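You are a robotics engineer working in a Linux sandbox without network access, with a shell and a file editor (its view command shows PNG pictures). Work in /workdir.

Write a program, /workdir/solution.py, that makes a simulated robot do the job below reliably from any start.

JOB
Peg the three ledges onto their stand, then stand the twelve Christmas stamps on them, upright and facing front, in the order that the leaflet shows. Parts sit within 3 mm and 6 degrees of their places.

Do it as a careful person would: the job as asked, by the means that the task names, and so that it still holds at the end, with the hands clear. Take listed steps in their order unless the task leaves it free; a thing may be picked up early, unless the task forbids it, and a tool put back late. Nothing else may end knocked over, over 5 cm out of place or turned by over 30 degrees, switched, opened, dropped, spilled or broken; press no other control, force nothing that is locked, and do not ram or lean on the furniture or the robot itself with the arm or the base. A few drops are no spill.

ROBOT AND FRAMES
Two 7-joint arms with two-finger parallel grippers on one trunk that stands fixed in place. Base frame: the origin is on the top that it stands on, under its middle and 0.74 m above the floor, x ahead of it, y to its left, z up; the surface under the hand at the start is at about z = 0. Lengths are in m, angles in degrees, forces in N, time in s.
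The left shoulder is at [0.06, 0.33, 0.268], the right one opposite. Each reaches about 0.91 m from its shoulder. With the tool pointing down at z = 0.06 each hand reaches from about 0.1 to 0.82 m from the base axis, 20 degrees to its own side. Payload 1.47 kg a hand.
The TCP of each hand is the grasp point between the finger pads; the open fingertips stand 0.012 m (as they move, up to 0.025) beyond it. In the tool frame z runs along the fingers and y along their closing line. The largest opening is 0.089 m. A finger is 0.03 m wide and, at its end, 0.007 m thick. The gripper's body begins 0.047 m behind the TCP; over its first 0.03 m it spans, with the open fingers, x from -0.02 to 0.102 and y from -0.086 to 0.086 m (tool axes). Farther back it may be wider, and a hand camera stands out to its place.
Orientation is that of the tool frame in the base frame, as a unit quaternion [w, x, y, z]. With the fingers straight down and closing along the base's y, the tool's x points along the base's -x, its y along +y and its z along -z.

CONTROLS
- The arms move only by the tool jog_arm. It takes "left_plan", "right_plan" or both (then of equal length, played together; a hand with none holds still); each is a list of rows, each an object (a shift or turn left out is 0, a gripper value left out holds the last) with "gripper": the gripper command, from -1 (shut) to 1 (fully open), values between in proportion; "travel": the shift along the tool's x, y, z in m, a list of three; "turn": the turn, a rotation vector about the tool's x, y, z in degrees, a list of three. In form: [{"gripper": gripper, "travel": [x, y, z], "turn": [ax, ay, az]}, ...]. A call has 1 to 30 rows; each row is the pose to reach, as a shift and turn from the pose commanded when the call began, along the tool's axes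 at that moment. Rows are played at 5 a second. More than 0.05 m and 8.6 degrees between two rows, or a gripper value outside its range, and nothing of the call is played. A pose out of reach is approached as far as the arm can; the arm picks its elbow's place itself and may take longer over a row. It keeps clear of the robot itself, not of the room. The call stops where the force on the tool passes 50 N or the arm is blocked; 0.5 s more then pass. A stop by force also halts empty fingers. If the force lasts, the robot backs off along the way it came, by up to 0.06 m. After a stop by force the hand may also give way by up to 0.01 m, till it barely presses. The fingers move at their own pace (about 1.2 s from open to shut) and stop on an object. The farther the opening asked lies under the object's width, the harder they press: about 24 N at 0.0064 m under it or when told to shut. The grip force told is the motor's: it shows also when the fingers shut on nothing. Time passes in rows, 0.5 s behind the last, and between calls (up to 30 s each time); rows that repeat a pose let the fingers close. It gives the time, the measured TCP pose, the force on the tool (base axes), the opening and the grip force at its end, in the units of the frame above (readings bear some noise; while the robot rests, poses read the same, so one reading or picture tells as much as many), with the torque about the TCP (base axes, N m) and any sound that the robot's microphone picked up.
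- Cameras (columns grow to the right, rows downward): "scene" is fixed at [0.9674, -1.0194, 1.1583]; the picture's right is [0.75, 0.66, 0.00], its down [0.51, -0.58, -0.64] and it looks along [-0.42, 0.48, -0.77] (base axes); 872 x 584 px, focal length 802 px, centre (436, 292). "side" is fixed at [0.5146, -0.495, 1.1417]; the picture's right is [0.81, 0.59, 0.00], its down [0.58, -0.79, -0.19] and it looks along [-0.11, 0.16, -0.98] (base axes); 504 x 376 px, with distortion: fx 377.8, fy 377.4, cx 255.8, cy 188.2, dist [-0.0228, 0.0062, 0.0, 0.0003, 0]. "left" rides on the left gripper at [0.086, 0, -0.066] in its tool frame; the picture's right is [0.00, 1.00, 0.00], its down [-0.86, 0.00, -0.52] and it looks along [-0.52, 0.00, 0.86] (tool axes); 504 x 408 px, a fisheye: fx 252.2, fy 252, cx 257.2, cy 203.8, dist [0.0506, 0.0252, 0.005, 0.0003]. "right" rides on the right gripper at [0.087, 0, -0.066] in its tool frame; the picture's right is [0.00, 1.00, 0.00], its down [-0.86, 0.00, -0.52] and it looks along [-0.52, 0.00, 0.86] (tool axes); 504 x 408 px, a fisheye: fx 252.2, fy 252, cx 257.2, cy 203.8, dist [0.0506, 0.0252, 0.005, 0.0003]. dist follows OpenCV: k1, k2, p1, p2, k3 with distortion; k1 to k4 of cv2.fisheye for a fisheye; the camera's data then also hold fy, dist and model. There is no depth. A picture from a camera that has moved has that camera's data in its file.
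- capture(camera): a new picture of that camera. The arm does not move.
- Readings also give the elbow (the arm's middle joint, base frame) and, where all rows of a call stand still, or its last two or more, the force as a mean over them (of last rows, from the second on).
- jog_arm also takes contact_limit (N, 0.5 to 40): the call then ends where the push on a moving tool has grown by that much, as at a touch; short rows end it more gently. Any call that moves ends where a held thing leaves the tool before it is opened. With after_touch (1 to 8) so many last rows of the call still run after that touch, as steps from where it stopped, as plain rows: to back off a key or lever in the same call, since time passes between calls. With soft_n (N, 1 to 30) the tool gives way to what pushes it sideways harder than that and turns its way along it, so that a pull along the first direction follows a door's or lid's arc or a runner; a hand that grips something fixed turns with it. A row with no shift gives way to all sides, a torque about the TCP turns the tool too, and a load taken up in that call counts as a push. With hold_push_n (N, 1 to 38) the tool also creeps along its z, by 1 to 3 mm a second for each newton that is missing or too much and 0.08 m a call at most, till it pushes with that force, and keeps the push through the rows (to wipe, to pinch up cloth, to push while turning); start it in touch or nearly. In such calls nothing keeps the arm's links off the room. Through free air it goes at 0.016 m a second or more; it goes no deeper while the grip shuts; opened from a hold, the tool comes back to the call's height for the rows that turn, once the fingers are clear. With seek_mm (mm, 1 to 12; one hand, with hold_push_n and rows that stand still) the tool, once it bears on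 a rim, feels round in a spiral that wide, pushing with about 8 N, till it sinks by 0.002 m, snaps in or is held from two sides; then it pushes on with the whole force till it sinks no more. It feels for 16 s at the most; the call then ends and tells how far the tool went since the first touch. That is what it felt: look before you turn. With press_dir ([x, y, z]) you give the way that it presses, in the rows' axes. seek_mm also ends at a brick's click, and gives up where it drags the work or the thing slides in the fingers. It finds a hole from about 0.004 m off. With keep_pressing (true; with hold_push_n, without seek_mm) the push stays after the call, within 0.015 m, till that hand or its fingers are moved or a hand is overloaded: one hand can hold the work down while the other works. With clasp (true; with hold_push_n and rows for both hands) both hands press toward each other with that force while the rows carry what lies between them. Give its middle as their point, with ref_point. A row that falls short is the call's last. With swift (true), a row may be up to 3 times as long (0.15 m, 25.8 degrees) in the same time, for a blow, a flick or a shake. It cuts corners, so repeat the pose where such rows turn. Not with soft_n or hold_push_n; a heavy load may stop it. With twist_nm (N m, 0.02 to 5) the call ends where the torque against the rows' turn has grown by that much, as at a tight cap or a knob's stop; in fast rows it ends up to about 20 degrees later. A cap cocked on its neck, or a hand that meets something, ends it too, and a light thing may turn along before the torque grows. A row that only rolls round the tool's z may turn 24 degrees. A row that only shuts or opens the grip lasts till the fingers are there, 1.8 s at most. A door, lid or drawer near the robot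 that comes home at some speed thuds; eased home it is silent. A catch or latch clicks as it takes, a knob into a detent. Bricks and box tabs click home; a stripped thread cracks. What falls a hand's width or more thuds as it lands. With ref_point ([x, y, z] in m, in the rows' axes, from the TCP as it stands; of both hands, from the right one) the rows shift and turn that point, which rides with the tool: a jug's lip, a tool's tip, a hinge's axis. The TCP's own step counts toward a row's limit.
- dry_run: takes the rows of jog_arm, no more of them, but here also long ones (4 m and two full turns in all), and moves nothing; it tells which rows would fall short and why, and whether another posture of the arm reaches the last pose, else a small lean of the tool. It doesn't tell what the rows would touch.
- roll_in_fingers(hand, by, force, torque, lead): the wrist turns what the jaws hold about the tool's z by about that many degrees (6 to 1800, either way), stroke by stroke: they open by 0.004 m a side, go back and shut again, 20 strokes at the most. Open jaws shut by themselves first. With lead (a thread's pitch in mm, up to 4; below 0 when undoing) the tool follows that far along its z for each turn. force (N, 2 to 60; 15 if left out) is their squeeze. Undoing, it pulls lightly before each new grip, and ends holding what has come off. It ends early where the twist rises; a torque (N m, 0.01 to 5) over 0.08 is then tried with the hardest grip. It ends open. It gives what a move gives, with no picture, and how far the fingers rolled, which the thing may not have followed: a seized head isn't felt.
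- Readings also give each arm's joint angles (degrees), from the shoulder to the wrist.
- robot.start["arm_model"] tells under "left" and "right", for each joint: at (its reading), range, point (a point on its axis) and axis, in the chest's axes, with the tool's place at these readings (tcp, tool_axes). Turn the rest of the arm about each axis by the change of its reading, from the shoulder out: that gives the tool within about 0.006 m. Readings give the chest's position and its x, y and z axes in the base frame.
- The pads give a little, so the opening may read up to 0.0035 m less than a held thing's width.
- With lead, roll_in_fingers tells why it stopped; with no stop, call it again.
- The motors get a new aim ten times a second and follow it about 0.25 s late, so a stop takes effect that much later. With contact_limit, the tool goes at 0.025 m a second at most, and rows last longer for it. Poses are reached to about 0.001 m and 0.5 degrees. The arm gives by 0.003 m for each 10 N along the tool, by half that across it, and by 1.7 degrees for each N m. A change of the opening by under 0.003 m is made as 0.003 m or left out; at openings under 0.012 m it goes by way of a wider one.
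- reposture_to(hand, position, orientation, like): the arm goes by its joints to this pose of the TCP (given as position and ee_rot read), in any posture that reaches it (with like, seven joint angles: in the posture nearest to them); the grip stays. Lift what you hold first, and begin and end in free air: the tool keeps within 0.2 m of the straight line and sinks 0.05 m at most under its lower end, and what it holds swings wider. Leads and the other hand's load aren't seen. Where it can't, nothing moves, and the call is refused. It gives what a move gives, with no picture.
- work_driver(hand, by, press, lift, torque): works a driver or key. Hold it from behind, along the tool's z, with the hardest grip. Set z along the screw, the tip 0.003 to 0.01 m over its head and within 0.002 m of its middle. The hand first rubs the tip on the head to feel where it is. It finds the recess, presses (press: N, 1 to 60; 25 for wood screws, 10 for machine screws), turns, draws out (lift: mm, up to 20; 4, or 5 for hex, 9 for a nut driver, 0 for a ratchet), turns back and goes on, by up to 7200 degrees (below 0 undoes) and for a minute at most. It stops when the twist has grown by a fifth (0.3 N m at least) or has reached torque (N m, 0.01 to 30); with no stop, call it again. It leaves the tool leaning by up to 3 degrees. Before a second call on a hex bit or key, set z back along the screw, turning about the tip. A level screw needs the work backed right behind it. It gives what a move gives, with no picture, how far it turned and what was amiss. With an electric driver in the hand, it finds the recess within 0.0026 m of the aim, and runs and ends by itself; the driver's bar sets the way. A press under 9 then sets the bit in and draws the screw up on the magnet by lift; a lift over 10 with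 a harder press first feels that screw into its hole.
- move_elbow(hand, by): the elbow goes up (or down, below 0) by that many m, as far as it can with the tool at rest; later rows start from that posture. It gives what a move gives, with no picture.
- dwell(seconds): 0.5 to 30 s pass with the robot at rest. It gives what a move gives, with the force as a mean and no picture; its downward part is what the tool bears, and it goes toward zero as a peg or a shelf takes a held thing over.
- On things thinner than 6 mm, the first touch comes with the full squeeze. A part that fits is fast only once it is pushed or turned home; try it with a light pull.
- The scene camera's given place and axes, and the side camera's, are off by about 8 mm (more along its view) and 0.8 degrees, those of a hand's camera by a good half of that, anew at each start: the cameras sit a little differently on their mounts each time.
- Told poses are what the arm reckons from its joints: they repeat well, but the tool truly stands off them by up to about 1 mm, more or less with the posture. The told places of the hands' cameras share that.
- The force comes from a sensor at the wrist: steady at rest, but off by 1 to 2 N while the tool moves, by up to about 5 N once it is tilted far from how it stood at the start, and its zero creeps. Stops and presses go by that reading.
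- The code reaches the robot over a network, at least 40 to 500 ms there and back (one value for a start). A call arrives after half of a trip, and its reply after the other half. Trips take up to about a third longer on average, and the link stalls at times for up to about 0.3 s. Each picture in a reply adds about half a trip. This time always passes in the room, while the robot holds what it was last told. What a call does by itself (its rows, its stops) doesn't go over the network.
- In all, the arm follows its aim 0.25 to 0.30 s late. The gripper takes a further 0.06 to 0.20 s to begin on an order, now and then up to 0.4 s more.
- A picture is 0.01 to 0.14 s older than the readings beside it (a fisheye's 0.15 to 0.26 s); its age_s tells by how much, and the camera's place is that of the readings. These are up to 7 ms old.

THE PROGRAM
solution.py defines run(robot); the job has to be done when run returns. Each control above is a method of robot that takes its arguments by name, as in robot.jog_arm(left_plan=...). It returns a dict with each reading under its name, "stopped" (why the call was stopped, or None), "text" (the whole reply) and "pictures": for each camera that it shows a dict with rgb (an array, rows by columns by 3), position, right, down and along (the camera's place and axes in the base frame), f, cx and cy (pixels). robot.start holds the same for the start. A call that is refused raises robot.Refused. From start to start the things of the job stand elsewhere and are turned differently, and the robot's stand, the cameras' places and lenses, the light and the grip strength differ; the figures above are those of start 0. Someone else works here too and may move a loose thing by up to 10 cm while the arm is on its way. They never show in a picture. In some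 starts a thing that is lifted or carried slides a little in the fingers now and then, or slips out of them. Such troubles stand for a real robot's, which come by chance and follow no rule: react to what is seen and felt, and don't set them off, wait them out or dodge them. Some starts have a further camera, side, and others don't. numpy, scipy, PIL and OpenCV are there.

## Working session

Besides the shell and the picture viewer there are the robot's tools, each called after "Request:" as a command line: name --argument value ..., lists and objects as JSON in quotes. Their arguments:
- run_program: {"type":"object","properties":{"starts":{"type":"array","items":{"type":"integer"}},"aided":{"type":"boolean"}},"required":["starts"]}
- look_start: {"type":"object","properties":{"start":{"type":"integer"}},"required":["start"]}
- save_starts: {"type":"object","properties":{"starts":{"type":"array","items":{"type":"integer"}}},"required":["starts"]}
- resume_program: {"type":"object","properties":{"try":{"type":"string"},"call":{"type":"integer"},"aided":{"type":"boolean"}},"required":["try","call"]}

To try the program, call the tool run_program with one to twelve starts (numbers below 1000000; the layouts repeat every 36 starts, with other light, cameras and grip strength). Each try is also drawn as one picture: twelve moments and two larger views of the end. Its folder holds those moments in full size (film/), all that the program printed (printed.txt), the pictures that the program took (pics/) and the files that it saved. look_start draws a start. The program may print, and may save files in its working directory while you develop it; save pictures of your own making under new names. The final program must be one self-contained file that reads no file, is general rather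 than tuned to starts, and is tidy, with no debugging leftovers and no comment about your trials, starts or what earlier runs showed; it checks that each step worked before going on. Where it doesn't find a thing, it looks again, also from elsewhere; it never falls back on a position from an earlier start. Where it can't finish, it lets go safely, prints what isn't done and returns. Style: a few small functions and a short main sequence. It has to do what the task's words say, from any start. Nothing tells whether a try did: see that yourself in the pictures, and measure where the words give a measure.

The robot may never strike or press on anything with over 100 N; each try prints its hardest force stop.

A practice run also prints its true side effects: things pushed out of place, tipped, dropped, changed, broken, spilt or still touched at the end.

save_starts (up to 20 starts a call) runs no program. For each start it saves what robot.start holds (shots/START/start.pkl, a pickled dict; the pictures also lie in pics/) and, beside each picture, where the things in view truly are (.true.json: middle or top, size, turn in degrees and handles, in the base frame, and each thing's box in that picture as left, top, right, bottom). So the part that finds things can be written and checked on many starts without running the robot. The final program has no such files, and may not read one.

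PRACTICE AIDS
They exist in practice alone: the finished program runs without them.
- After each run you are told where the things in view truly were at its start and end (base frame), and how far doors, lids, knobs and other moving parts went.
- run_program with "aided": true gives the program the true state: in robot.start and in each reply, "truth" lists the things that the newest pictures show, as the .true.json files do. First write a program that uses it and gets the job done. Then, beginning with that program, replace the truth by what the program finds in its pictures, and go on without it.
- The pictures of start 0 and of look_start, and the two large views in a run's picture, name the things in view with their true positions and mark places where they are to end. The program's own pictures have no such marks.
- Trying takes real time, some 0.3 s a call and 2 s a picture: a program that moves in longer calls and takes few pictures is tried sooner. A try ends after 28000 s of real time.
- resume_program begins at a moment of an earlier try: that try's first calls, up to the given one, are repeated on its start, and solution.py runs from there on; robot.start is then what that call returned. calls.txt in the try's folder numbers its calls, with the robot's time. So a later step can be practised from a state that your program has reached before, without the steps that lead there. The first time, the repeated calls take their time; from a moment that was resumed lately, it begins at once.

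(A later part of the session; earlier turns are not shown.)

Request:
run_program --starts '[1,3,4,5,6,7,8,9,10,11,12,13]' --aided true

```text
start 1: the program ran to its end; ended at 709 s after 374 calls; force stops 0; side effects: none; picture: runs/016_start1/film.png
truly, at the start (base frame, m): ledge stand middle [0.277, -0.315, 0.07], turned 90.0 degrees; stamp ledge middle [0.538, -0.319, 0.015], turned 90.0 degrees; stamp ledge middle [0.472, -0.315, 0.015], turned 90.0 degrees; stamp ledge middle [0.406, -0.311, 0.015], turned 90.0 degrees; sled stamp middle [0.313, -0.577, 0.023], turned 84.0 degrees; robin stamp middle [0.487, 0.033, 0.023], turned 91.0 degrees; drum stamp middle [0.4, -0.577, 0.023], turned 91.0 degrees; bow stamp middle [0.487, -0.663, 0.023], turned 96.0 degrees; cocoa stamp middle [0.4, -0.663, 0.023], turned 91.0 degrees; wool hat stamp middle [0.313, 0.033, 0.023], turned 92.0 degrees; pudding stamp middle [0.487, -0.577, 0.023], turned 96.0 degrees; skate stamp middle [0.487, -0.053, 0.023], turned 95.0 degrees; snowman stamp middle [0.4, 0.033, 0.023], turned 84.0 degrees; candy cane stamp middle [0.4, -0.053, 0.023], turned 96.0 degrees; cottage stamp middle [0.313, -0.663, 0.023], turned 91.0 degrees; lantern stamp middle [0.313, -0.053, 0.023], turned 90.0 degrees
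truly, at the end (base frame, m): ledge stand middle [0.277, -0.315, 0.07], turned 90.0 degrees; stamp ledge middle [0.224, -0.315, 0.125], turned 90.0 degrees; stamp ledge middle [0.278, -0.315, 0.08], turned 90.0 degrees; stamp ledge middle [0.332, -0.315, 0.035], turned 90.0 degrees; sled stamp middle [0.328, -0.421, 0.058], turned 90.0 degrees; robin stamp middle [0.332, -0.351, 0.06], turned 90.0 degrees; drum stamp middle [0.33, -0.28, 0.059], turned 90.0 degrees; bow stamp middle [0.332, -0.208, 0.06], turned 90.0 degrees; cocoa stamp middle [0.277, -0.422, 0.107], turned 90.0 degrees; wool hat stamp middle [0.279, -0.35, 0.107], turned 90.0 degrees; pudding stamp middle [0.279, -0.279, 0.106], turned 90.0 degrees; skate stamp middle [0.279, -0.208, 0.108], turned 89.0 degrees; snowman stamp middle [0.224, -0.421, 0.156], turned 90.0 degrees; candy cane stamp middle [0.225, -0.35, 0.155], turned 90.0 degrees; cottage stamp middle [0.225, -0.28, 0.154], turned 90.0 degrees; lantern stamp middle [0.225, -0.208, 0.156], turned 90.0 degrees
[pic 89] END cpu 28.608535975

start 3: the program ran to its end; ended at 743 s after 428 calls; force stops 0; side effects: none; picture: runs/016_start3/film.png
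truly, at the start (base frame, m): ledge stand middle [0.277, -0.315, 0.07], turned 90.0 degrees; stamp ledge middle [0.538, -0.319, 0.015], turned 90.0 degrees; stamp ledge middle [0.472, -0.315, 0.015], turned 90.0 degrees; stamp ledge middle [0.406, -0.311, 0.015], turned 90.0 degrees; sled stamp middle [0.313, -0.577, 0.023], turned 84.0 degrees; robin stamp middle [0.487, 0.033, 0.023], turned 91.0 degrees; drum stamp middle [0.4, -0.577, 0.023], turned 91.0 degrees; bow stamp middle [0.487, -0.663, 0.023], turned 96.0 degrees; cocoa stamp middle [0.4, -0.663, 0.023], turned 91.0 degrees; wool hat stamp middle [0.313, 0.033, 0.023], turned 92.0 degrees; pudding stamp middle [0.487, -0.577, 0.023], turned 96.0 degrees; skate stamp middle [0.487, -0.053, 0.023], turned 95.0 degrees; snowman stamp middle [0.4, 0.033, 0.023], turned 84.0 degrees; candy cane stamp middle [0.4, -0.053, 0.023], turned 96.0 degrees; cottage stamp middle [0.313, -0.663, 0.023], turned 91.0 degrees; lantern stamp middle [0.313, -0.053, 0.023], turned 90.0 degrees
truly, at the end (base frame, m): ledge stand middle [0.277, -0.315, 0.07], turned 90.0 degrees; stamp ledge middle [0.224, -0.315, 0.125], turned 90.0 degrees; stamp ledge middle [0.278, -0.315, 0.08], turned 90.0 degrees; stamp ledge middle [0.332, -0.315, 0.035], turned 90.0 degrees; sled stamp middle [0.333, -0.422, 0.058], turned 90.0 degrees; robin stamp middle [0.333, -0.352, 0.06], turned 90.0 degrees; drum stamp middle [0.333, -0.28, 0.059], turned 90.0 degrees; bow stamp middle [0.333, -0.209, 0.06], turned 90.0 degrees; cocoa stamp middle [0.28, -0.422, 0.107], turned 90.0 degrees; wool hat stamp middle [0.28, -0.352, 0.107], turned 90.0 degrees; pudding stamp middle [0.279, -0.28, 0.106], turned 90.0 degrees; skate stamp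 middle [0.279, -0.21, 0.108], turned 90.0 degrees; snowman stamp middle [0.226, -0.422, 0.156], turned 90.0 degrees; candy cane stamp middle [0.226, -0.351, 0.155], turned 90.0 degrees; cottage stamp middle [0.225, -0.28, 0.154], turned 90.0 degrees; lantern stamp middle [0.226, -0.209, 0.156], turned 90.0 degrees
[pic 37] stand_stamp stamp 1 of row 1: it was not found
[pic 68] stand_stamp stamp 4 of row 2: it found no way there; nothing moved
[pic 99] stand_stamp stamp 1 of row 1: it was not found
[pic 103] stand_stamp stamp 1 of row 1: it was not found
[pic 104] Not done: stamp 1 of row 1
[pic 104] END cpu 67.994385765

start 4: the program ran to its end; ended at 720 s after 432 calls; force stops 0; side effects: none; picture: runs/016_start4/film.png
truly, at the start (base frame, m): ledge stand middle [0.283, -0.303, 0.07], turned 90.0 degrees; stamp ledge middle [0.545, -0.306, 0.015], turned 90.0 degrees; stamp ledge middle [0.478, -0.302, 0.015], turned 90.0 degrees; stamp ledge middle [0.412, -0.299, 0.015], turned 90.0 degrees; sled stamp middle [0.321, -0.565, 0.023], turned 85.0 degrees; robin stamp middle [0.492, 0.046, 0.023], turned 91.0 degrees; drum stamp middle [0.408, -0.565, 0.023], turned 91.0 degrees; bow stamp middle [0.495, -0.65, 0.023], turned 96.0 degrees; cocoa stamp middle [0.408, -0.651, 0.023], turned 91.0 degrees; wool hat stamp middle [0.318, 0.045, 0.023], turned 92.0 degrees; pudding stamp middle [0.495, -0.564, 0.023], turned 96.0 degrees; skate stamp middle [0.492, -0.04, 0.023], turned 95.0 degrees; snowman stamp middle [0.405, 0.045, 0.023], turned 84.0 degrees; candy cane stamp middle [0.405, -0.041, 0.023], turned 96.0 degrees; cottage stamp middle [0.321, -0.651, 0.023], turned 92.0 degrees; lantern stamp middle [0.318, -0.041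, 0.023], turned 90.0 degrees
truly, at the end (base frame, m): ledge stand middle [0.292, -0.274, 0.07], turned 90.0 degrees; stamp ledge middle [0.239, -0.274, 0.125], turned 90.0 degrees; stamp ledge middle [0.294, -0.275, 0.08], turned 90.0 degrees; stamp ledge middle [0.348, -0.274, 0.035], turned 90.0 degrees; sled stamp middle [0.348, -0.381, 0.058], turned 90.0 degrees; robin stamp middle [0.349, -0.309, 0.06], turned 90.0 degrees; drum stamp middle [0.349, -0.239, 0.059], turned 90.0 degrees; bow stamp middle [0.465, -0.239, 0.028], turned 91.0 degrees; cocoa stamp middle [0.294, -0.381, 0.107], turned 90.0 degrees; wool hat stamp middle [0.294, -0.309, 0.107], turned 90.0 degrees; pudding stamp middle [0.295, -0.238, 0.106], turned 90.0 degrees; skate stamp middle [0.294, -0.167, 0.108], turned 90.0 degrees; snowman stamp middle [0.24, -0.38, 0.156], turned 90.0 degrees; candy cane stamp middle [0.24, -0.309, 0.155], turned 90.0 degrees; cottage stamp middle [0.24, -0.238, 0.154], turned 90.0 degrees; lantern stamp middle [0.318, -0.041, 0.023], turned 90.0 degrees
[pic 47] stand_stamp stamp 4 of row 1: the hand has no clear way
[pic 49] stand_stamp stamp 4 of row 1: the hand has no clear way
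[pic 87] stand_stamp stamp 4 of row 3: stopped in row 13 (right hand): the held thing left the tool; the commanded pose is now the measured one
[pic 91] stand_stamp stamp 4 of row 3: it was not found
[pic 92] stand_stamp stamp 4 of row 1: the hand has no clear way
[pic 94] stand_stamp stamp 4 of row 1: the hand has no clear way
[pic 98] stand_stamp stamp 4 of row 3: it was not found
[pic 102] stand_stamp stamp 4 of row 3: it was not found
[pic 103] Not done: stamp 4 of row 1
[pic 103] Not done: stamp 4 of row 3
[pic 103] END cpu 62.602950242000006

start 5: the program ran to its end; ended at 637 s after 392 calls; force stops 0; side effects: none; picture: runs/016_start5/film.png
truly, at the start (base frame, m): ledge stand middle [0.277, -0.315, 0.07], turned 90.0 degrees; stamp ledge middle [0.538, -0.319, 0.015], turned 90.0 degrees; stamp ledge middle [0.472, -0.315, 0.015], turned 90.0 degrees; stamp ledge middle [0.406, -0.311, 0.015], turned 90.0 degrees; sled stamp middle [0.313, -0.577, 0.023], turned 84.0 degrees; robin stamp middle [0.487, 0.033, 0.023], turned 91.0 degrees; drum stamp middle [0.4, -0.577, 0.023], turned 91.0 degrees; bow stamp middle [0.487, -0.663, 0.023], turned 96.0 degrees; cocoa stamp middle [0.4, -0.663, 0.023], turned 91.0 degrees; wool hat stamp middle [0.313, 0.033, 0.023], turned 92.0 degrees; pudding stamp middle [0.487, -0.577, 0.023], turned 96.0 degrees; skate stamp middle [0.487, -0.053, 0.023], turned 95.0 degrees; snowman stamp middle [0.4, 0.033, 0.023], turned 84.0 degrees; candy cane stamp middle [0.4, -0.053, 0.023], turned 96.0 degrees; cottage stamp middle [0.313, -0.663, 0.023], turned 91.0 degrees; lantern stamp middle [0.313, -0.053, 0.023], turned 90.0 degrees
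truly, at the end (base frame, m): ledge stand middle [0.277, -0.315, 0.07], turned 90.0 degrees; stamp ledge middle [0.224, -0.315, 0.125], turned 90.0 degrees; stamp ledge middle [0.279, -0.314, 0.08], turned 90.0 degrees; stamp ledge middle [0.332, -0.315, 0.035], turned 90.0 degrees; sled stamp middle [0.334, -0.421, 0.058], turned 90.0 degrees; robin stamp middle [0.334, -0.35, 0.06], turned 90.0 degrees; drum stamp middle [0.335, -0.278, 0.059], turned 90.0 degrees; bow stamp middle [0.334, -0.208, 0.06], turned 90.0 degrees; cocoa stamp middle [0.281, -0.421, 0.107], turned 90.0 degrees; wool hat stamp middle [0.279, -0.35, 0.107], turned 90.0 degrees; pudding stamp middle [0.279, -0.279, 0.106], turned 90.0 degrees; skate stamp middle [0.28, -0.208, 0.108], turned 90.0 degrees; snowman stamp middle [0.225, -0.421, 0.156], turned 90.0 degrees; candy cane stamp middle [0.226, -0.35, 0.155], turned 90.0 degrees; cottage stamp middle [0.226, -0.279, 0.154], turned 90.0 degrees; lantern stamp middle [0.225, -0.208, 0.156], turned 90.0 degrees
[pic 70] stand_stamp stamp 1 of row 3: it has moved
[pic 94] END cpu 38.918984545

start 6: the program ran to its end; ended at 846 s after 450 calls; force stops 0; side effects: none; picture: runs/016_start6/film.png
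truly, at the start (base frame, m): ledge stand middle [0.331, -0.27, 0.07], turned 90.0 degrees; stamp ledge middle [0.592, -0.274, 0.015], turned 90.0 degrees; stamp ledge middle [0.526, -0.27, 0.015], turned 90.0 degrees; stamp ledge middle [0.459, -0.266, 0.015], turned 90.0 degrees; sled stamp middle [0.367, -0.532, 0.023], turned 85.0 degrees; robin stamp middle [0.539, 0.078, 0.023], turned 91.0 degrees; drum stamp middle [0.454, -0.532, 0.023], turned 91.0 degrees; bow stamp middle [0.542, -0.618, 0.023], turned 96.0 degrees; cocoa stamp middle [0.455, -0.618, 0.023], turned 91.0 degrees; wool hat stamp middle [0.365, 0.078, 0.023], turned 92.0 degrees; pudding stamp middle [0.541, -0.532, 0.023], turned 96.0 degrees; skate stamp middle [0.54, -0.008, 0.023], turned 95.0 degrees; snowman stamp middle [0.452, 0.078, 0.023], turned 84.0 degrees; candy cane stamp middle [0.453, -0.008, 0.023], turned 96.0 degrees; cottage stamp middle [0.368, -0.618, 0.023], turned 92.0 degrees; lantern stamp middle [0.366, -0.008, 0.023], turned 90.0 degrees
truly, at the end (base frame, m): ledge stand middle [0.331, -0.27, 0.07], turned 90.0 degrees; stamp ledge middle [0.278, -0.27, 0.125], turned 90.0 degrees; stamp ledge middle [0.332, -0.271, 0.08], turned 90.0 degrees; stamp ledge middle [0.386, -0.27, 0.035], turned 90.0 degrees; sled stamp middle [0.385, -0.377, 0.058], turned 90.0 degrees; robin stamp middle [0.387, -0.306, 0.06], turned 90.0 degrees; drum stamp middle [0.387, -0.235, 0.059], turned 90.0 degrees; bow stamp middle [0.386, -0.164, 0.06], turned 90.0 degrees; cocoa stamp middle [0.333, -0.377, 0.107], turned 90.0 degrees; wool hat stamp middle [0.333, -0.306, 0.107], turned 90.0 degrees; pudding stamp middle [0.332, -0.234, 0.106], turned 90.0 degrees; skate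 stamp middle [0.329, -0.163, 0.108], turned 90.0 degrees; snowman stamp middle [0.279, -0.378, 0.156], turned 90.0 degrees; candy cane stamp middle [0.278, -0.306, 0.155], turned 90.0 degrees; cottage stamp middle [0.368, -0.618, 0.023], turned 92.0 degrees; lantern stamp middle [0.278, -0.165, 0.156], turned 90.0 degrees
[pic 37] stand_stamp stamp 1 of row 1: it was not found
[pic 46] stand_stamp stamp 3 of row 1: it was not found
[pic 50] stand_stamp stamp 3 of row 1: it was not found
[pic 99] stand_stamp stamp 1 of row 1: it was not found
[pic 103] stand_stamp stamp 1 of row 1: it was not found
[pic 107] stand_stamp stamp 3 of row 1: it was not found
[pic 111] stand_stamp stamp 3 of row 1: it was not found
[pic 112] Not done: stamp 1 of row 1
[pic 112] Not done: stamp 3 of row 1
[pic 112] END cpu 110.97755818099999

start 7: the program ran to its end; ended at 775 s after 451 calls; force stops 0; side effects: none; picture: runs/016_start7/film.png
truly, at the start (base frame, m): ledge stand middle [0.281, -0.297, 0.07], turned 90.0 degrees; stamp ledge middle [0.542, -0.299, 0.015], turned 90.0 degrees; stamp ledge middle [0.476, -0.295, 0.015], turned 90.0 degrees; stamp ledge middle [0.41, -0.292, 0.015], turned 90.0 degrees; sled stamp middle [0.319, -0.559, 0.023], turned 85.0 degrees; robin stamp middle [0.488, 0.053, 0.023], turned 91.0 degrees; drum stamp middle [0.406, -0.558, 0.023], turned 91.0 degrees; bow stamp middle [0.494, -0.643, 0.023], turned 97.0 degrees; cocoa stamp middle [0.407, -0.644, 0.023], turned 92.0 degrees; wool hat stamp middle [0.314, 0.051, 0.023], turned 93.0 degrees; pudding stamp middle [0.493, -0.557, 0.023], turned 96.0 degrees; skate stamp middle [0.489, -0.033, 0.023], turned 95.0 degrees; snowman stamp middle [0.401,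 0.052, 0.023], turned 84.0 degrees; candy cane stamp middle [0.402, -0.034, 0.023], turned 96.0 degrees; cottage stamp middle [0.32, -0.645, 0.023], turned 92.0 degrees; lantern stamp middle [0.315, -0.035, 0.023], turned 91.0 degrees
truly, at the end (base frame, m): ledge stand middle [0.281, -0.297, 0.07], turned 90.0 degrees; stamp ledge middle [0.229, -0.297, 0.125], turned 90.0 degrees; stamp ledge middle [0.282, -0.297, 0.08], turned 91.0 degrees; stamp ledge middle [0.337, -0.297, 0.035], turned 90.0 degrees; sled stamp middle [0.338, -0.404, 0.058], turned 90.0 degrees; robin stamp middle [0.338, -0.333, 0.06], turned 91.0 degrees; drum stamp middle [0.337, -0.262, 0.059], turned 90.0 degrees; bow stamp middle [0.337, -0.191, 0.06], turned 91.0 degrees; cocoa stamp middle [0.286, -0.404, 0.107], turned 91.0 degrees; wool hat stamp middle [0.284, -0.333, 0.107], turned 90.0 degrees; pudding stamp middle [0.283, -0.262, 0.106], turned 90.0 degrees; skate stamp middle [0.283, -0.191, 0.108], turned 90.0 degrees; snowman stamp middle [0.231, -0.405, 0.156], turned 91.0 degrees; candy cane stamp middle [0.23, -0.334, 0.155], turned 91.0 degrees; cottage stamp middle [0.32, -0.645, 0.023], turned 92.0 degrees; lantern stamp middle [0.229, -0.192, 0.156], turned 91.0 degrees
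[pic 37] stand_stamp stamp 1 of row 1: it was not found
[pic 46] stand_stamp stamp 3 of row 1: it was not found
[pic 50] stand_stamp stamp 3 of row 1: it was not found
[pic 99] stand_stamp stamp 1 of row 1: it was not found
[pic 103] stand_stamp stamp 1 of row 1: it was not found
[pic 107] stand_stamp stamp 3 of row 1: it was not found
[pic 111] stand_stamp stamp 3 of row 1: it was not found
[pic 112] Not done: stamp 1 of row 1
[pic 112] Not done: stamp 3 of row 1
[pic 112] END cpu 111.79555512499999

start 8: the program ran to its end; ended at 855 s after 392 calls; force stops 0; side effects: none; picture: runs/016_start8/film.png
truly, at the start (base frame, m): ledge stand middle [0.277, -0.315, 0.07], turned 90.0 degrees; stamp ledge middle [0.538, -0.319, 0.015], turned 90.0 degrees; stamp ledge middle [0.472, -0.315, 0.015], turned 90.0 degrees; stamp ledge middle [0.406, -0.311, 0.015], turned 90.0 degrees; sled stamp middle [0.313, -0.577, 0.023], turned 84.0 degrees; robin stamp middle [0.487, 0.033, 0.023], turned 91.0 degrees; drum stamp middle [0.4, -0.577, 0.023], turned 91.0 degrees; bow stamp middle [0.487, -0.663, 0.023], turned 96.0 degrees; cocoa stamp middle [0.4, -0.663, 0.023], turned 91.0 degrees; wool hat stamp middle [0.313, 0.033, 0.023], turned 92.0 degrees; pudding stamp middle [0.487, -0.577, 0.023], turned 96.0 degrees; skate stamp middle [0.487, -0.053, 0.023], turned 95.0 degrees; snowman stamp middle [0.4, 0.033, 0.023], turned 84.0 degrees; candy cane stamp middle [0.4, -0.053, 0.023], turned 96.0 degrees; cottage stamp middle [0.313, -0.663, 0.023], turned 91.0 degrees; lantern stamp middle [0.313, -0.053, 0.023], turned 90.0 degrees
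truly, at the end (base frame, m): ledge stand middle [0.277, -0.315, 0.07], turned 90.0 degrees; stamp ledge middle [0.224, -0.315, 0.125], turned 90.0 degrees; stamp ledge middle [0.278, -0.315, 0.08], turned 90.0 degrees; stamp ledge middle [0.332, -0.315, 0.035], turned 90.0 degrees; sled stamp middle [0.333, -0.422, 0.058], turned 90.0 degrees; robin stamp middle [0.332, -0.35, 0.06], turned 90.0 degrees; drum stamp middle [0.331, -0.279, 0.059], turned 90.0 degrees; bow stamp middle [0.332, -0.208, 0.06], turned 90.0 degrees; cocoa stamp middle [0.277, -0.421, 0.107], turned 90.0 degrees; wool hat stamp middle [0.278, -0.35, 0.107], turned 90.0 degrees; pudding stamp middle [0.278, -0.279, 0.106], turned 90.0 degrees; skate stamp middle [0.278, -0.209, 0.108], turned 90.0 degrees; snowman stamp middle [0.224, -0.42, 0.156], turned 90.0 degrees; candy cane stamp middle [0.224, -0.35, 0.155], turned 90.0 degrees; cottage stamp middle [0.224, -0.279, 0.154], turned 90.0 degrees; lantern stamp middle [0.224, -0.208, 0.156], turned 90.0 degrees
[pic 35] stand_stamp stamp 2 of row 1: it has moved
[pic 93] END cpu 42.190727505000005

start 9: the program ran to its end; ended at 1043 s after 551 calls; force stops 0; side effects: display bin a tipped; display bin a on the floor; display sled on the floor; display drum on the floor; display bow on the floor; display cocoa on the floor; picture: runs/016_start9/film.png
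truly, at the start (base frame, m): ledge stand middle [0.327, -0.265, 0.07], turned 90.0 degrees; stamp ledge middle [0.588, -0.269, 0.015], turned 90.0 degrees; stamp ledge middle [0.522, -0.265, 0.015], turned 90.0 degrees; stamp ledge middle [0.456, -0.261, 0.015], turned 90.0 degrees; sled stamp middle [0.363, -0.527, 0.023], turned 84.0 degrees; robin stamp middle [0.537, 0.083, 0.023], turned 91.0 degrees; drum stamp middle [0.45, -0.527, 0.023], turned 91.0 degrees; bow stamp middle [0.537, -0.613, 0.023], turned 96.0 degrees; cocoa stamp middle [0.45, -0.613, 0.023], turned 91.0 degrees; wool hat stamp middle [0.363, 0.083, 0.023], turned 92.0 degrees; pudding stamp middle [0.537, -0.527, 0.023], turned 96.0 degrees; skate stamp middle [0.537, -0.003, 0.023], turned 95.0 degrees; snowman stamp middle [0.45, 0.083, 0.023], turned 84.0 degrees; candy cane stamp middle [0.45, -0.003, 0.023], turned 96.0 degrees; cottage stamp middle [0.363, -0.613, 0.023], turned 91.0 degrees; lantern stamp middle [0.363, -0.003, 0.023], turned 90.0 degrees
truly, at the end (base frame, m): ledge stand middle [0.327, -0.265, 0.07], turned 90.0 degrees; stamp ledge middle [0.273, -0.265, 0.125], turned 90.0 degrees; stamp ledge middle [0.328, -0.266, 0.08], turned 90.0 degrees; stamp ledge middle [0.382, -0.265, 0.035], turned 90.0 degrees; sled stamp middle [0.967, -0.006, -0.716], turned -114.0 degrees; robin stamp middle [0.382, -0.3, 0.06], turned 90.0 degrees; drum stamp middle [1.037, -0.093, -0.728], turned 153.0 degrees; bow stamp middle [0.863, -0.063, -0.728], turned -152.0 degrees; cocoa stamp middle [0.731, -0.102, -0.718], turned 4.0 degrees; wool hat stamp middle [0.328, -0.3, 0.107], turned 90.0 degrees; pudding stamp middle [0.918, 0.164, -0.728], turned 7.0 degrees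; skate stamp middle [0.327, -0.158, 0.108], turned 90.0 degrees; snowman stamp middle [0.274, -0.371, 0.156], turned 90.0 degrees; candy cane stamp middle [0.274, -0.3, 0.155], turned 90.0 degrees; cottage stamp middle [1.248, -0.261, -0.728], turned -48.0 degrees; lantern stamp middle [0.276, -0.158, 0.156], turned 90.0 degrees
[pic 41] stand_stamp stamp 3 of row 1: stopped in row 6 (right hand): the held thing left the tool; the commanded pose is now the measured one
[pic 47] stand_stamp stamp 3 of row 1: it has moved
[pic 54] stand_stamp stamp 1 of row 2: it has moved
[pic 58] stand_stamp stamp 1 of row 2: a tray was not found
[pic 65] stand_stamp stamp 3 of row 2: it has moved
[pic 69] stand_stamp stamp 3 of row 2: a tray was not found
[pic 76] stand_stamp stamp 1 of row 3: it has moved
[pic 80] stand_stamp stamp 1 of row 3: a tray was not found
[pic 87] stand_stamp stamp 3 of row 3: it has moved
[pic 91] stand_stamp stamp 3 of row 3: a tray was not found
[pic 93] stand_stamp stamp 4 of row 3: it has moved
[pic 97] stand_stamp stamp 4 of row 3: a tray was not found
[pic 99] stand_stamp stamp 3 of row 1: it has moved
[pic 102] stand_stamp stamp 3 of row 1: a tray was not found
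[pic 105] stand_stamp stamp 1 of row 2: a tray was not found
[pic 109] stand_stamp stamp 1 of row 2: a tray was not found
[pic 113] stand_stamp stamp 3 of row 2: a tray was not found
[pic 117] stand_stamp stamp 3 of row 2: a tray was not found
[pic 121] stand_stamp stamp 1 of row 3: a tray was not found
[pic 125] stand_stamp stamp 1 of row 3: a tray was not found
[pic 129] stand_stamp stamp 3 of row 3: a tray was not found
[pic 132] stand_stamp stamp 3 of row 3: a tray was not found
[pic 136] stand_stamp stamp 4 of row 3: a tray was not found
[pic 140] stand_stamp stamp 4 of row 3: a tray was not found
[pic 141] Not done: stamp 3 of row 1
[pic 141] Not done: stamp 1 of row 2
[pic 141] Not done: stamp 3 of row 2
[pic 141] Not done: stamp 1 of row 3
[pic 141] Not done: stamp 3 of row 3
[pic 141] Not done: stamp 4 of row 3
[pic 141] END cpu 198.14930552799999

start 10: the program ran to its end; ended at 651 s after 374 calls; force stops 0; side effects: none; picture: runs/016_start10/film.png
truly, at the start (base frame, m): ledge stand middle [0.277, -0.315, 0.07], turned 90.0 degrees; stamp ledge middle [0.538, -0.319, 0.015], turned 90.0 degrees; stamp ledge middle [0.472, -0.315, 0.015], turned 90.0 degrees; stamp ledge middle [0.406, -0.311, 0.015], turned 90.0 degrees; sled stamp middle [0.313, -0.577, 0.023], turned 84.0 degrees; robin stamp middle [0.487, 0.033, 0.023], turned 91.0 degrees; drum stamp middle [0.4, -0.577, 0.023], turned 91.0 degrees; bow stamp middle [0.487, -0.663, 0.023], turned 96.0 degrees; cocoa stamp middle [0.4, -0.663, 0.023], turned 91.0 degrees; wool hat stamp middle [0.313, 0.033, 0.023], turned 92.0 degrees; pudding stamp middle [0.487, -0.577, 0.023], turned 96.0 degrees; skate stamp middle [0.487, -0.053, 0.023], turned 95.0 degrees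; snowman stamp middle [0.4, 0.033, 0.023], turned 84.0 degrees; candy cane stamp middle [0.4, -0.053, 0.023], turned 96.0 degrees; cottage stamp middle [0.313, -0.663, 0.023], turned 91.0 degrees; lantern stamp middle [0.313, -0.053, 0.023], turned 90.0 degrees
truly, at the end (base frame, m): ledge stand middle [0.277, -0.315, 0.07], turned 90.0 degrees; stamp ledge middle [0.224, -0.316, 0.125], turned 90.0 degrees; stamp ledge middle [0.279, -0.315, 0.08], turned 90.0 degrees; stamp ledge middle [0.332, -0.316, 0.035], turned 90.0 degrees; sled stamp middle [0.332, -0.421, 0.058], turned 90.0 degrees; robin stamp middle [0.332, -0.35, 0.06], turned 90.0 degrees; drum stamp middle [0.332, -0.279, 0.059], turned 90.0 degrees; bow stamp middle [0.332, -0.207, 0.06], turned 90.0 degrees; cocoa stamp middle [0.278, -0.421, 0.107], turned 90.0 degrees; wool hat stamp middle [0.278, -0.35, 0.107], turned 90.0 degrees; pudding stamp middle [0.278, -0.279, 0.106], turned 90.0 degrees; skate stamp middle [0.278, -0.207, 0.108], turned 90.0 degrees; snowman stamp middle [0.224, -0.421, 0.156], turned 90.0 degrees; candy cane stamp middle [0.224, -0.35, 0.155], turned 90.0 degrees; cottage stamp middle [0.224, -0.279, 0.154], turned 90.0 degrees; lantern stamp middle [0.224, -0.208, 0.156], turned 90.0 degrees
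[pic 89] END cpu 28.71494118

start 11: the program ran to its end; ended at 719 s after 388 calls; force stops 0; side effects: none; picture: runs/016_start11/film.png
truly, at the start (base frame, m): ledge stand middle [0.327, -0.265, 0.07], turned 90.0 degrees; stamp ledge middle [0.588, -0.269, 0.015], turned 90.0 degrees; stamp ledge middle [0.522, -0.265, 0.015], turned 90.0 degrees; stamp ledge middle [0.456, -0.261, 0.015], turned 90.0 degrees; sled stamp middle [0.363, -0.527, 0.023], turned 84.0 degrees; robin stamp middle [0.537, 0.083, 0.023], turned 91.0 degrees; drum stamp middle [0.45, -0.527, 0.023], turned 91.0 degrees; bow stamp middle [0.537, -0.613, 0.023], turned 96.0 degrees; cocoa stamp middle [0.45, -0.613, 0.023], turned 91.0 degrees; wool hat stamp middle [0.363, 0.083, 0.023], turned 92.0 degrees; pudding stamp middle [0.537, -0.527, 0.023], turned 96.0 degrees; skate stamp middle [0.537, -0.003, 0.023], turned 95.0 degrees; snowman stamp middle [0.45, 0.083, 0.023], turned 84.0 degrees; candy cane stamp middle [0.45, -0.003, 0.023], turned 96.0 degrees; cottage stamp middle [0.363, -0.613, 0.023], turned 91.0 degrees; lantern stamp middle [0.363, -0.003, 0.023], turned 90.0 degrees
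truly, at the end (base frame, m): ledge stand middle [0.327, -0.265, 0.07], turned 90.0 degrees; stamp ledge middle [0.274, -0.265, 0.125], turned 90.0 degrees; stamp ledge middle [0.329, -0.265, 0.08], turned 90.0 degrees; stamp ledge middle [0.382, -0.265, 0.035], turned 90.0 degrees; sled stamp middle [0.381, -0.371, 0.058], turned 89.0 degrees; robin stamp middle [0.382, -0.301, 0.06], turned 90.0 degrees; drum stamp middle [0.382, -0.23, 0.059], turned 90.0 degrees; bow stamp middle [0.382, -0.159, 0.06], turned 90.0 degrees; cocoa stamp middle [0.329, -0.371, 0.107], turned 90.0 degrees; wool hat stamp middle [0.328, -0.301, 0.107], turned 90.0 degrees; pudding stamp middle [0.328, -0.229, 0.106], turned 90.0 degrees; skate stamp middle [0.328, -0.159, 0.108], turned 90.0 degrees; snowman stamp middle [0.275, -0.371, 0.156], turned 90.0 degrees; candy cane stamp middle [0.274, -0.301, 0.155], turned 90.0 degrees; cottage stamp middle [0.275, -0.229, 0.154], turned 90.0 degrees; lantern stamp middle [0.275, -0.159, 0.156], turned 90.0 degrees
[pic 40] stand_stamp stamp 3 of row 1: it has moved
[pic 93] END cpu 41.669737707

start 12: the program ran to its end; ended at 719 s after 374 calls; force stops 0; side effects: none; picture: runs/016_start12/film.png
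truly, at the start (base frame, m): ledge stand middle [0.277, -0.315, 0.07], turned 90.0 degrees; stamp ledge middle [0.538, -0.319, 0.015], turned 90.0 degrees; stamp ledge middle [0.472, -0.315, 0.015], turned 90.0 degrees; stamp ledge middle [0.406, -0.311, 0.015], turned 90.0 degrees; sled stamp middle [0.313, -0.577, 0.023], turned 84.0 degrees; robin stamp middle [0.487, 0.033, 0.023], turned 91.0 degrees; drum stamp middle [0.4, -0.577, 0.023], turned 91.0 degrees; bow stamp middle [0.487, -0.663, 0.023], turned 96.0 degrees; cocoa stamp middle [0.4, -0.663, 0.023], turned 91.0 degrees; wool hat stamp middle [0.313, 0.033, 0.023], turned 92.0 degrees; pudding stamp middle [0.487, -0.577, 0.023], turned 96.0 degrees; skate stamp middle [0.487, -0.053, 0.023], turned 95.0 degrees; snowman stamp middle [0.4, 0.033, 0.023], turned 84.0 degrees; candy cane stamp middle [0.4, -0.053, 0.023], turned 96.0 degrees; cottage stamp middle [0.313, -0.663, 0.023], turned 91.0 degrees; lantern stamp middle [0.313, -0.053, 0.023], turned 90.0 degrees
truly, at the end (base frame, m): ledge stand middle [0.277, -0.315, 0.07], turned 90.0 degrees; stamp ledge middle [0.224, -0.315, 0.125], turned 90.0 degrees; stamp ledge middle [0.279, -0.314, 0.08], turned 90.0 degrees; stamp ledge middle [0.332, -0.316, 0.035], turned 90.0 degrees; sled stamp middle [0.333, -0.42, 0.058], turned 90.0 degrees; robin stamp middle [0.333, -0.349, 0.06], turned 90.0 degrees; drum stamp middle [0.333, -0.279, 0.059], turned 90.0 degrees; bow stamp middle [0.332, -0.207, 0.06], turned 90.0 degrees; cocoa stamp middle [0.28, -0.42, 0.107], turned 90.0 degrees; wool hat stamp middle [0.28, -0.349, 0.107], turned 90.0 degrees; pudding stamp middle [0.279, -0.278, 0.106], turned 90.0 degrees; skate stamp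 middle [0.279, -0.207, 0.108], turned 90.0 degrees; snowman stamp middle [0.226, -0.42, 0.156], turned 90.0 degrees; candy cane stamp middle [0.226, -0.349, 0.155], turned 90.0 degrees; cottage stamp middle [0.225, -0.278, 0.154], turned 90.0 degrees; lantern stamp middle [0.225, -0.207, 0.156], turned 90.0 degrees
[pic 89] END cpu 29.55175923

start 13: the program ran to its end; ended at 592 s after 375 calls; force stops 0; side effects: none; picture: runs/016_start13/film.png
truly, at the start (base frame, m): ledge stand middle [0.331, -0.287, 0.07], turned 90.0 degrees; stamp ledge middle [0.592, -0.291, 0.015], turned 90.0 degrees; stamp ledge middle [0.526, -0.287, 0.015], turned 90.0 degrees; stamp ledge middle [0.46, -0.283, 0.015], turned 90.0 degrees; sled stamp middle [0.368, -0.549, 0.023], turned 85.0 degrees; robin stamp middle [0.54, 0.061, 0.023], turned 91.0 degrees; drum stamp middle [0.455, -0.549, 0.023], turned 91.0 degrees; bow stamp middle [0.542, -0.635, 0.023], turned 96.0 degrees; cocoa stamp middle [0.455, -0.635, 0.023], turned 91.0 degrees; wool hat stamp middle [0.366, 0.061, 0.023], turned 92.0 degrees; pudding stamp middle [0.542, -0.549, 0.023], turned 96.0 degrees; skate stamp middle [0.54, -0.025, 0.023], turned 95.0 degrees; snowman stamp middle [0.453, 0.061, 0.023], turned 84.0 degrees; candy cane stamp middle [0.453, -0.025, 0.023], turned 96.0 degrees; cottage stamp middle [0.368, -0.635, 0.023], turned 92.0 degrees; lantern stamp middle [0.366, -0.025, 0.023], turned 90.0 degrees
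truly, at the end (base frame, m): ledge stand middle [0.331, -0.287, 0.07], turned 90.0 degrees; stamp ledge middle [0.278, -0.288, 0.125], turned 90.0 degrees; stamp ledge middle [0.332, -0.287, 0.08], turned 90.0 degrees; stamp ledge middle [0.386, -0.288, 0.035], turned 90.0 degrees; sled stamp middle [0.388, -0.393, 0.058], turned 91.0 degrees; robin stamp middle [0.387, -0.322, 0.06], turned 90.0 degrees; drum stamp middle [0.386, -0.252, 0.059], turned 90.0 degrees; bow stamp middle [0.387, -0.18, 0.06], turned 90.0 degrees; cocoa stamp middle [0.333, -0.393, 0.107], turned 90.0 degrees; wool hat stamp middle [0.334, -0.323, 0.107], turned 90.0 degrees; pudding stamp middle [0.333, -0.251, 0.106], turned 90.0 degrees; skate stamp middle [0.333, -0.181, 0.108], turned 90.0 degrees; snowman stamp middle [0.28, -0.394, 0.156], turned 90.0 degrees; candy cane stamp middle [0.279, -0.323, 0.155], turned 91.0 degrees; cottage stamp middle [0.279, -0.251, 0.154], turned 90.0 degrees; lantern stamp middle [0.278, -0.181, 0.156], turned 90.0 degrees
[pic 89] END cpu 29.50016108
```

```bash
cd /workdir && grep -n "pic 0[34][0-9] call" runs/016_start9/dbg.txt | head -30 | cut -c1-100; awk '/pic 039 call/,/pic 048 call/' runs/016_start9/dbg.txt | cut -c1-260
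```

```text
176:  [pic 030 call 117] stand_stamp/pick_stamp/look
182:  [pic 031 call 122] stand_stamp/look
185:  [pic 032 call 124] stand_stamp/look
195:  [pic 033 call 132] stamp_is_on/glance_at_stand/look
202:  [pic 034 call 135] stand_stamp/pick_stamp/look
207:  [pic 035 call 139] stand_stamp/pick_stamp/look
213:  [pic 036 call 144] stand_stamp/look
216:  [pic 037 call 146] stand_stamp/look
226:  [pic 038 call 154] stamp_is_on/glance_at_stand/look
233:  [pic 039 call 157] stand_stamp/pick_stamp/look
238:  [pic 040 call 161] stand_stamp/pick_stamp/look
251:  [pic 041 call 172] stamp_is_on/glance_at_stand/look
261:  [pic 042 call 175] stand_stamp/hunt/look
265:  [pic 043 call 178] stand_stamp/bring_out/pick_stamp/look
270:  [pic 044 call 182] stand_stamp/bring_out/pick_stamp/look
285:  [pic 045 call 192] stand_stamp/hunt/look
296:  [pic 046 call 195] stand_stamp/pick_stamp/look
309:  [pic 047 call 200] stamp_is_on/glance_at_stand/look
317:  [pic 048 call 203] stand_stamp/pick_stamp/look
322:  [pic 049 call 207] stand_stamp/pick_stamp/look
  [pic 039 call 157] stand_stamp/pick_stamp/look
    seek stamp 3 of row 1 like 0.97 [-0.14 -0.6   0.    0.    0.    0.3 ] err [ 0.54 -0.04  0.    0.    0.    0.72]
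  (158 t=284 jog_ stand_stamp/pick_stamp/go) [ 352.  -613.4   64.3] F[-0.4, -0.2, 0.1] o=0.0629 q[ -48    4   -9  151   93   38 -142]  
  (159 t=286 jog_ stand_stamp/pick_stamp/take/feel/go) [ 352.5 -613.6   39.8] F[-0.3, -0.1, 0.4] o=0.0629 q[ -48    9   -9  149   98   39 -148]  
  (160 t=288 jog_ stand_stamp/pick_stamp/take/grip/go) [ 352.5 -613.6   40.1] F[-0.5, 0.1, 0.8] o=0.0467 q[ -48    9   -9  149   98   39 -148]  
  [pic 040 call 161] stand_stamp/pick_stamp/look
    seek stamp 3 of row 1 like 0.95 [-0.05 -0.37  0.    0.    0.    0.09] err [ 0.49 -0.42  0.    0.    0.   -0.19]
  (162 t=290 jog_ stand_stamp/carry/go) [ 352.6 -613.2   90.1] F[-0.3, -0.2, -0.3] o=0.0467 q[ -47   -2   -9  152   87   37 -136]  
  (163 t=292 jog_ stand_stamp/carry/go) [ 352.8 -613.4   90.3] F[-0.2, 0.1, -0.1] o=0.0467 q[-46  -2  -1 147  16  29 -61]  
  (164 t=293 jog_ stand_stamp/carry/go) [ 420.7 -430.4   94.4] F[0.1, 0.2, 0.3] o=0.0219 q[-31  -1  16 141  -2  46 -14]  ['stopped in row 6 (right hand): the held thing left the tool; the commanded pose is now the measured one']
stand_stamp stamp 3 of row 1: stopped in row 6 (right hand): the held thing left the tool; the commanded pose is now the measured one
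  (165 t=296 jog_ back_off/go) [ 352.4 -613.7   90.2] F[-0.3, -0.1, 0.3] o=0.0000 q[-43  -2  -4 147  16  29 -61]  
  (166 t=297 jog_ back_off/go) [ 352.8 -613.2   90.2] F[-0.2, 0.1, 0.4] o=0.0000 q[ -43   -2  -14  152   87   37 -136]  
  (167 t=302 jog_ back_off/feel/go) [ 352.8 -613.9   39.9] F[-0.4, -0.2, 0.5] o=0.0000 q[ -43    9  -14  149   98   40 -148]  
  (168 t=304 jog_ back_off/let_go/grip/go) [ 352.8 -613.9   39.9] F[-0.1, -0.2, 0.5] o=0.0100 q[ -43    9  -14  149   98   40 -148]  
  (169 t=306 jog_ back_off/let_go/go) [ 352.3 -613.    99.7] F[-0.1, 0.0, 0.4] o=0.0100 q[ -42   -4  -14  152   85   36 -133]  
  (170 t=310 repo stamp_is_on/glance_at_stand/look/travel/swing) [ 447.  -264.6  240.3] F[0.1, -0.1, 0.1] o=0.0100 q[  5   8   2 104   3  96   7]  
  (171 t=312 jog_ stamp_is_on/glance_at_stand/look/go) [ 447.  -264.7  240. ] F[0.1, 0.1, 0.1] o=0.0888 q[  5   8   2 104   3  95   7]  
  [pic 041 call 172] stamp_is_on/glance_at_stand/look
    TRUTH sled stamp [0.363, -0.527, 0.023] -> [0.359, -0.528, 0.023] 93.0 90
    TRUTH drum stamp [0.45, -0.527, 0.023] -> [0.452, -0.528, 0.023] 91.0 90
    TRUTH cottage stamp [0.363, -0.613, 0.023] -> [0.402, -0.498, 0.023] 92.0 90
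    search find_stand [ 1.5  0.  -0. ] score 0.91
    search find_stand [ 0.3  0.3 -0.1] score 0.93
    STAND err [ 1.86  0.69 -0.  ]
    seek stamp 3 of row 1 like 0.08 None err 
  (173 t=314 repo stand_stamp/hunt/look/travel/swing) [ 536.  -263.   200.5] F[-0.1, -0.2, 0.6] o=0.0888 q[  6   4   2 117   0  59   7]  
  (174 t=316 jog_ stand_stamp/hunt/look/go) [ 535.5 -263.   200. ] F[-0.3, 0.0, 0.3] o=0.0888 q[  6   4   2 117   0  59   7]  
  [pic 042 call 175] stand_stamp/hunt/look
    seek stamp 3 of row 1 like 0.93 [-137.1  -230.79    0.      0.      0.      1.06] err [0.84 1.42 0.   0.   0.   0.16]
  (176 t=324 repo stand_stamp/bring_out/pick_stamp/travel/swing) [ 404.  -496.5  114.1] F[-0.1, 0.0, 0.5] o=0.0888 q[-25  -6  -1 145   0  42 -28]  
  (177 t=327 jog_ stand_stamp/bring_out/pick_stamp/go) [ 403.3 -496.5   74.2] F[0.0, 0.1, 0.0] o=0.0629 q[-25  -1  -1 147   0  34 -28]  
  [pic 043 call 178] stand_stamp/bring_out/pick_stamp/look
    seek stamp 3 of row 1 like 0.98 [-0.5  -0.72  0.    0.    0.    0.26] err [0.33 0.7  0.   0.   0.   0.42]
  (179 t=328 jog_ stand_stamp/bring_out/pick_stamp/go) [ 402.6 -497.2   68.8] F[-0.3, 0.1, 0.5] o=0.0629 q[-25   0  -1 147   0  33 -28]  
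  (180 t=331 jog_ stand_stamp/bring_out/pick_stamp/take/feel/go) [ 403.  -496.9   43.6] F[-0.1, 0.2, -0.2] o=0.0629 q[-25   4  -1 148   0  28 -29]  
  (181 t=337 jog_ stand_stamp/bring_out/pick_stamp/take/grip/go) [ 401.9 -497.8   44.1] F[-0.6, 0.0, 0.8] o=0.0497 q[-25   4  -1 148   1  28 -29]  
  [pic 044 call 182] stand_stamp/bring_out/pick_stamp/look
    TRUTH sled stamp [0.359, -0.528, 0.023] -> [0.359, -0.532, 0.023] 96.0 90
    TRUTH bow stamp [0.537, -0.613, 0.023] -> [0.541, -0.611, 0.023] 98.0 90
    TRUTH cocoa stamp [0.45, -0.613, 0.023] -> [0.454, -0.614, 0.023] 93.0 90
    TRUTH pudding stamp [0.537, -0.527, 0.023] -> [0.538, -0.525, 0.023] 98.0 90
    seek stamp 3 of row 1 like 0.96 [-0.83 -1.95  0.    0.    0.   -0.23] err [-0.45 -0.26  0.    0.    0.    0.19]
  (183 t=338 jog_ stand_stamp/bring_out/carry/go) [ 401.6 -497.2  112.8] F[-0.2, 0.0, -3.9] o=0.0516 q[-25  -6  -1 144   0  42 -29]  
  (184 t=340 repo stand_stamp/bring_out/travel/swing) [ 535.7 -263.   108.8] F[0.4, -0.1, -2.9] o=0.0516 q[  7  11   1 124   0  45 -83]  
  (185 t=342 jog_ stand_stamp/bring_out/carry/go) [ 535.2 -264.1   51.8] F[-1.2, -2.1, 0.1] o=0.0497 q[  6  18   2 126   0  36 -84]  
  (186 t=343 jog_ stand_stamp/bring_out/feel/go) [ 535.7 -263.2   50.4] F[-0.6, -1.1, 0.6] o=0.0497 q[  6  18   2 126   0  36 -84] TOUCH 
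  (187 t=344 jog_ stand_stamp/bring_out/feel/go) [ 535.7 -263.1   50.3] F[-0.1, -0.2, 0.7] o=0.0497 q[  6  18   2 126   0  36 -83] TOUCH 
  (188 t=346 jog_ stand_stamp/bring_out/let_go/grip/go) [ 535.9 -263.2   50.4] F[0.9, 0.0, 0.3] o=0.0599 q[  6  18   2 126  -1  36 -83]  
  (189 t=348 jog_ stand_stamp/bring_out/let_go/go) [ 535.5 -263.   110.2] F[-0.1, -0.3, 0.1] o=0.0599 q[  6  11   2 124  -1  45 -83]  
  (190 t=350 repo stand_stamp/hunt/look/travel/swing) [ 535.2 -263.3  200.5] F[0.1, -0.2, 0.2] o=0.0599 q[ 11   3  -3 118   0  59   7]  
  (191 t=352 jog_ stand_stamp/hunt/look/go) [ 535.2 -263.3  200.3] F[0.2, 0.0, -0.1] o=0.0888 q[ 11   3  -3 118   0  59   7]  
  [pic 045 call 192] stand_stamp/hunt/look
    TRUTH sled stamp [0.359, -0.532, 0.023] -> [0.691, -0.299, 0.002] -178.0 91
    TRUTH drum stamp [0.453, -0.529, 0.023] -> [0.647, -0.134, 0.015] -178.0 91
    TRUTH bow stamp [0.541, -0.611, 0.023] -> [0.685, -0.09, 0.004] -178.0 91
    TRUTH cocoa stamp [0.454, -0.614, 0.023] -> [0.687, -0.132, 0.003] -178.0 91
    TRUTH pudding stamp [0.538, -0.525, 0.023] -> [0.64, -0.093, 0.017] -178.0 91
    TRUTH cottage stamp [0.402, -0.499, 0.023] -> [0.563, -0.263, 0.038] -178.0 91
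    seek stamp 3 of row 1 like 0.78 [26.78  0.28  0.    0.    0.   91.11] err [  0.61   0.78 -15.01   0.     1.     0.21]
    seek stamp 3 of row 3 like 0.77 [114.85 122.24   0.     0.     0.    85.15] err [-4.42 -0.75  8.08 -0.05  1.   -5.75]
  (193 t=362 repo stand_stamp/pick_stamp/travel/swing) [ 560.8 -273.1  106.3] F[-0.2, -0.1, 0.2] o=0.0888 q[ -13   24    3  113   48   65 -132]  
  (194 t=364 jog_ stand_stamp/pick_stamp/go) [ 561.4 -273.8   66.3] F[1.5, 0.3, 2.0] o=0.0632 q[ -11   29    2  113   50   62 -136]  
  [pic 046 call 195] stand_stamp/pick_stamp/look
    TRUTH sled stamp [0.691, -0.299, 0.002] -> [0.7, -0.295, 0.0] -177.0 91
    TRUTH drum stamp [0.647, -0.134, 0.015] -> [0.653, -0.132, 0.013] -177.0 91
    TRUTH bow stamp [0.685, -0.09, 0.004] -> [0.69, -0.086, 0.003] -177.0 91
    TRUTH cocoa stamp [0.687, -0.132, 0.003] -> [0.694, -0.129, 0.002] -177.0 91
    TRUTH pudding stamp [0.64, -0.093, 0.017] -> [0.646, -0.09, 0.015] -177.0 91
    TRUTH cottage stamp [0.563, -0.263, 0.038] -> [0.572, -0.261, 0.035] -177.0 91
    seek stamp 3 of row 1 like 0.23 None err 
stand_stamp stamp 3 of row 1: it has moved
  (196 t=366 jog_ back_off/let_go/grip/go) [ 560.6 -273.    65.4] F[-0.1, 0.2, 0.3] o=0.0732 q[ -11   29    2  113   51   62 -136]  
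  (197 t=369 jog_ back_off/let_go/go) [ 561.1 -273.4  125.6] F[0.2, 0.0, 0.3] o=0.0732 q[ -12   22    1  113   48   67 -131]  
  (198 t=372 repo stamp_is_on/glance_at_stand/look/travel/swing) [ 447.5 -264.3  239.7] F[-0.4, -0.1, 0.0] o=0.0732 q[ 12   8  -4 104   4  96   6]  
  (199 t=374 jog_ stamp_is_on/glance_at_stand/look/go) [ 447.4 -264.5  239.4] F[0.0, 0.0, 0.1] o=0.0888 q[ 12   8  -4 104   4  96   6]  
  [pic 047 call 200] stamp_is_on/glance_at_stand/look
    TRUTH cottage stamp [0.572, -0.261, 0.035] -> [0.574, -0.262, 0.035] -177.0 91
    search find_stand [ 1.5  0.  -0. ] score 0.90
    search find_stand [-0.3  0.  -0.1] score 0.92
    STAND err [ 1.26  0.39 -0.  ]
    seek stamp 3 of row 1 like 0.18 None err 
  (201 t=378 repo stand_stamp/pick_stamp/travel/swing) [352.8  -2.5 110.5] F[-0.4, 0.0, 0.4] o=0.0888 q[ 42   0  18 146 -81  39 129]  
  (202 t=380 jog_ stand_stamp/pick_stamp/go) [353.3  -3.4  70.4] F[-0.3, 0.1, 0.4] o=0.0581 q[ 43   8  18 145 -89  40 138]  
  [pic 048 call 203] stand_stamp/pick_stamp/look
```

```bash
cd /workdir && python dev/data.py runs/016_start9 4 1 039 040 041 042 043 044 045 046
```

```text
(no output)
```

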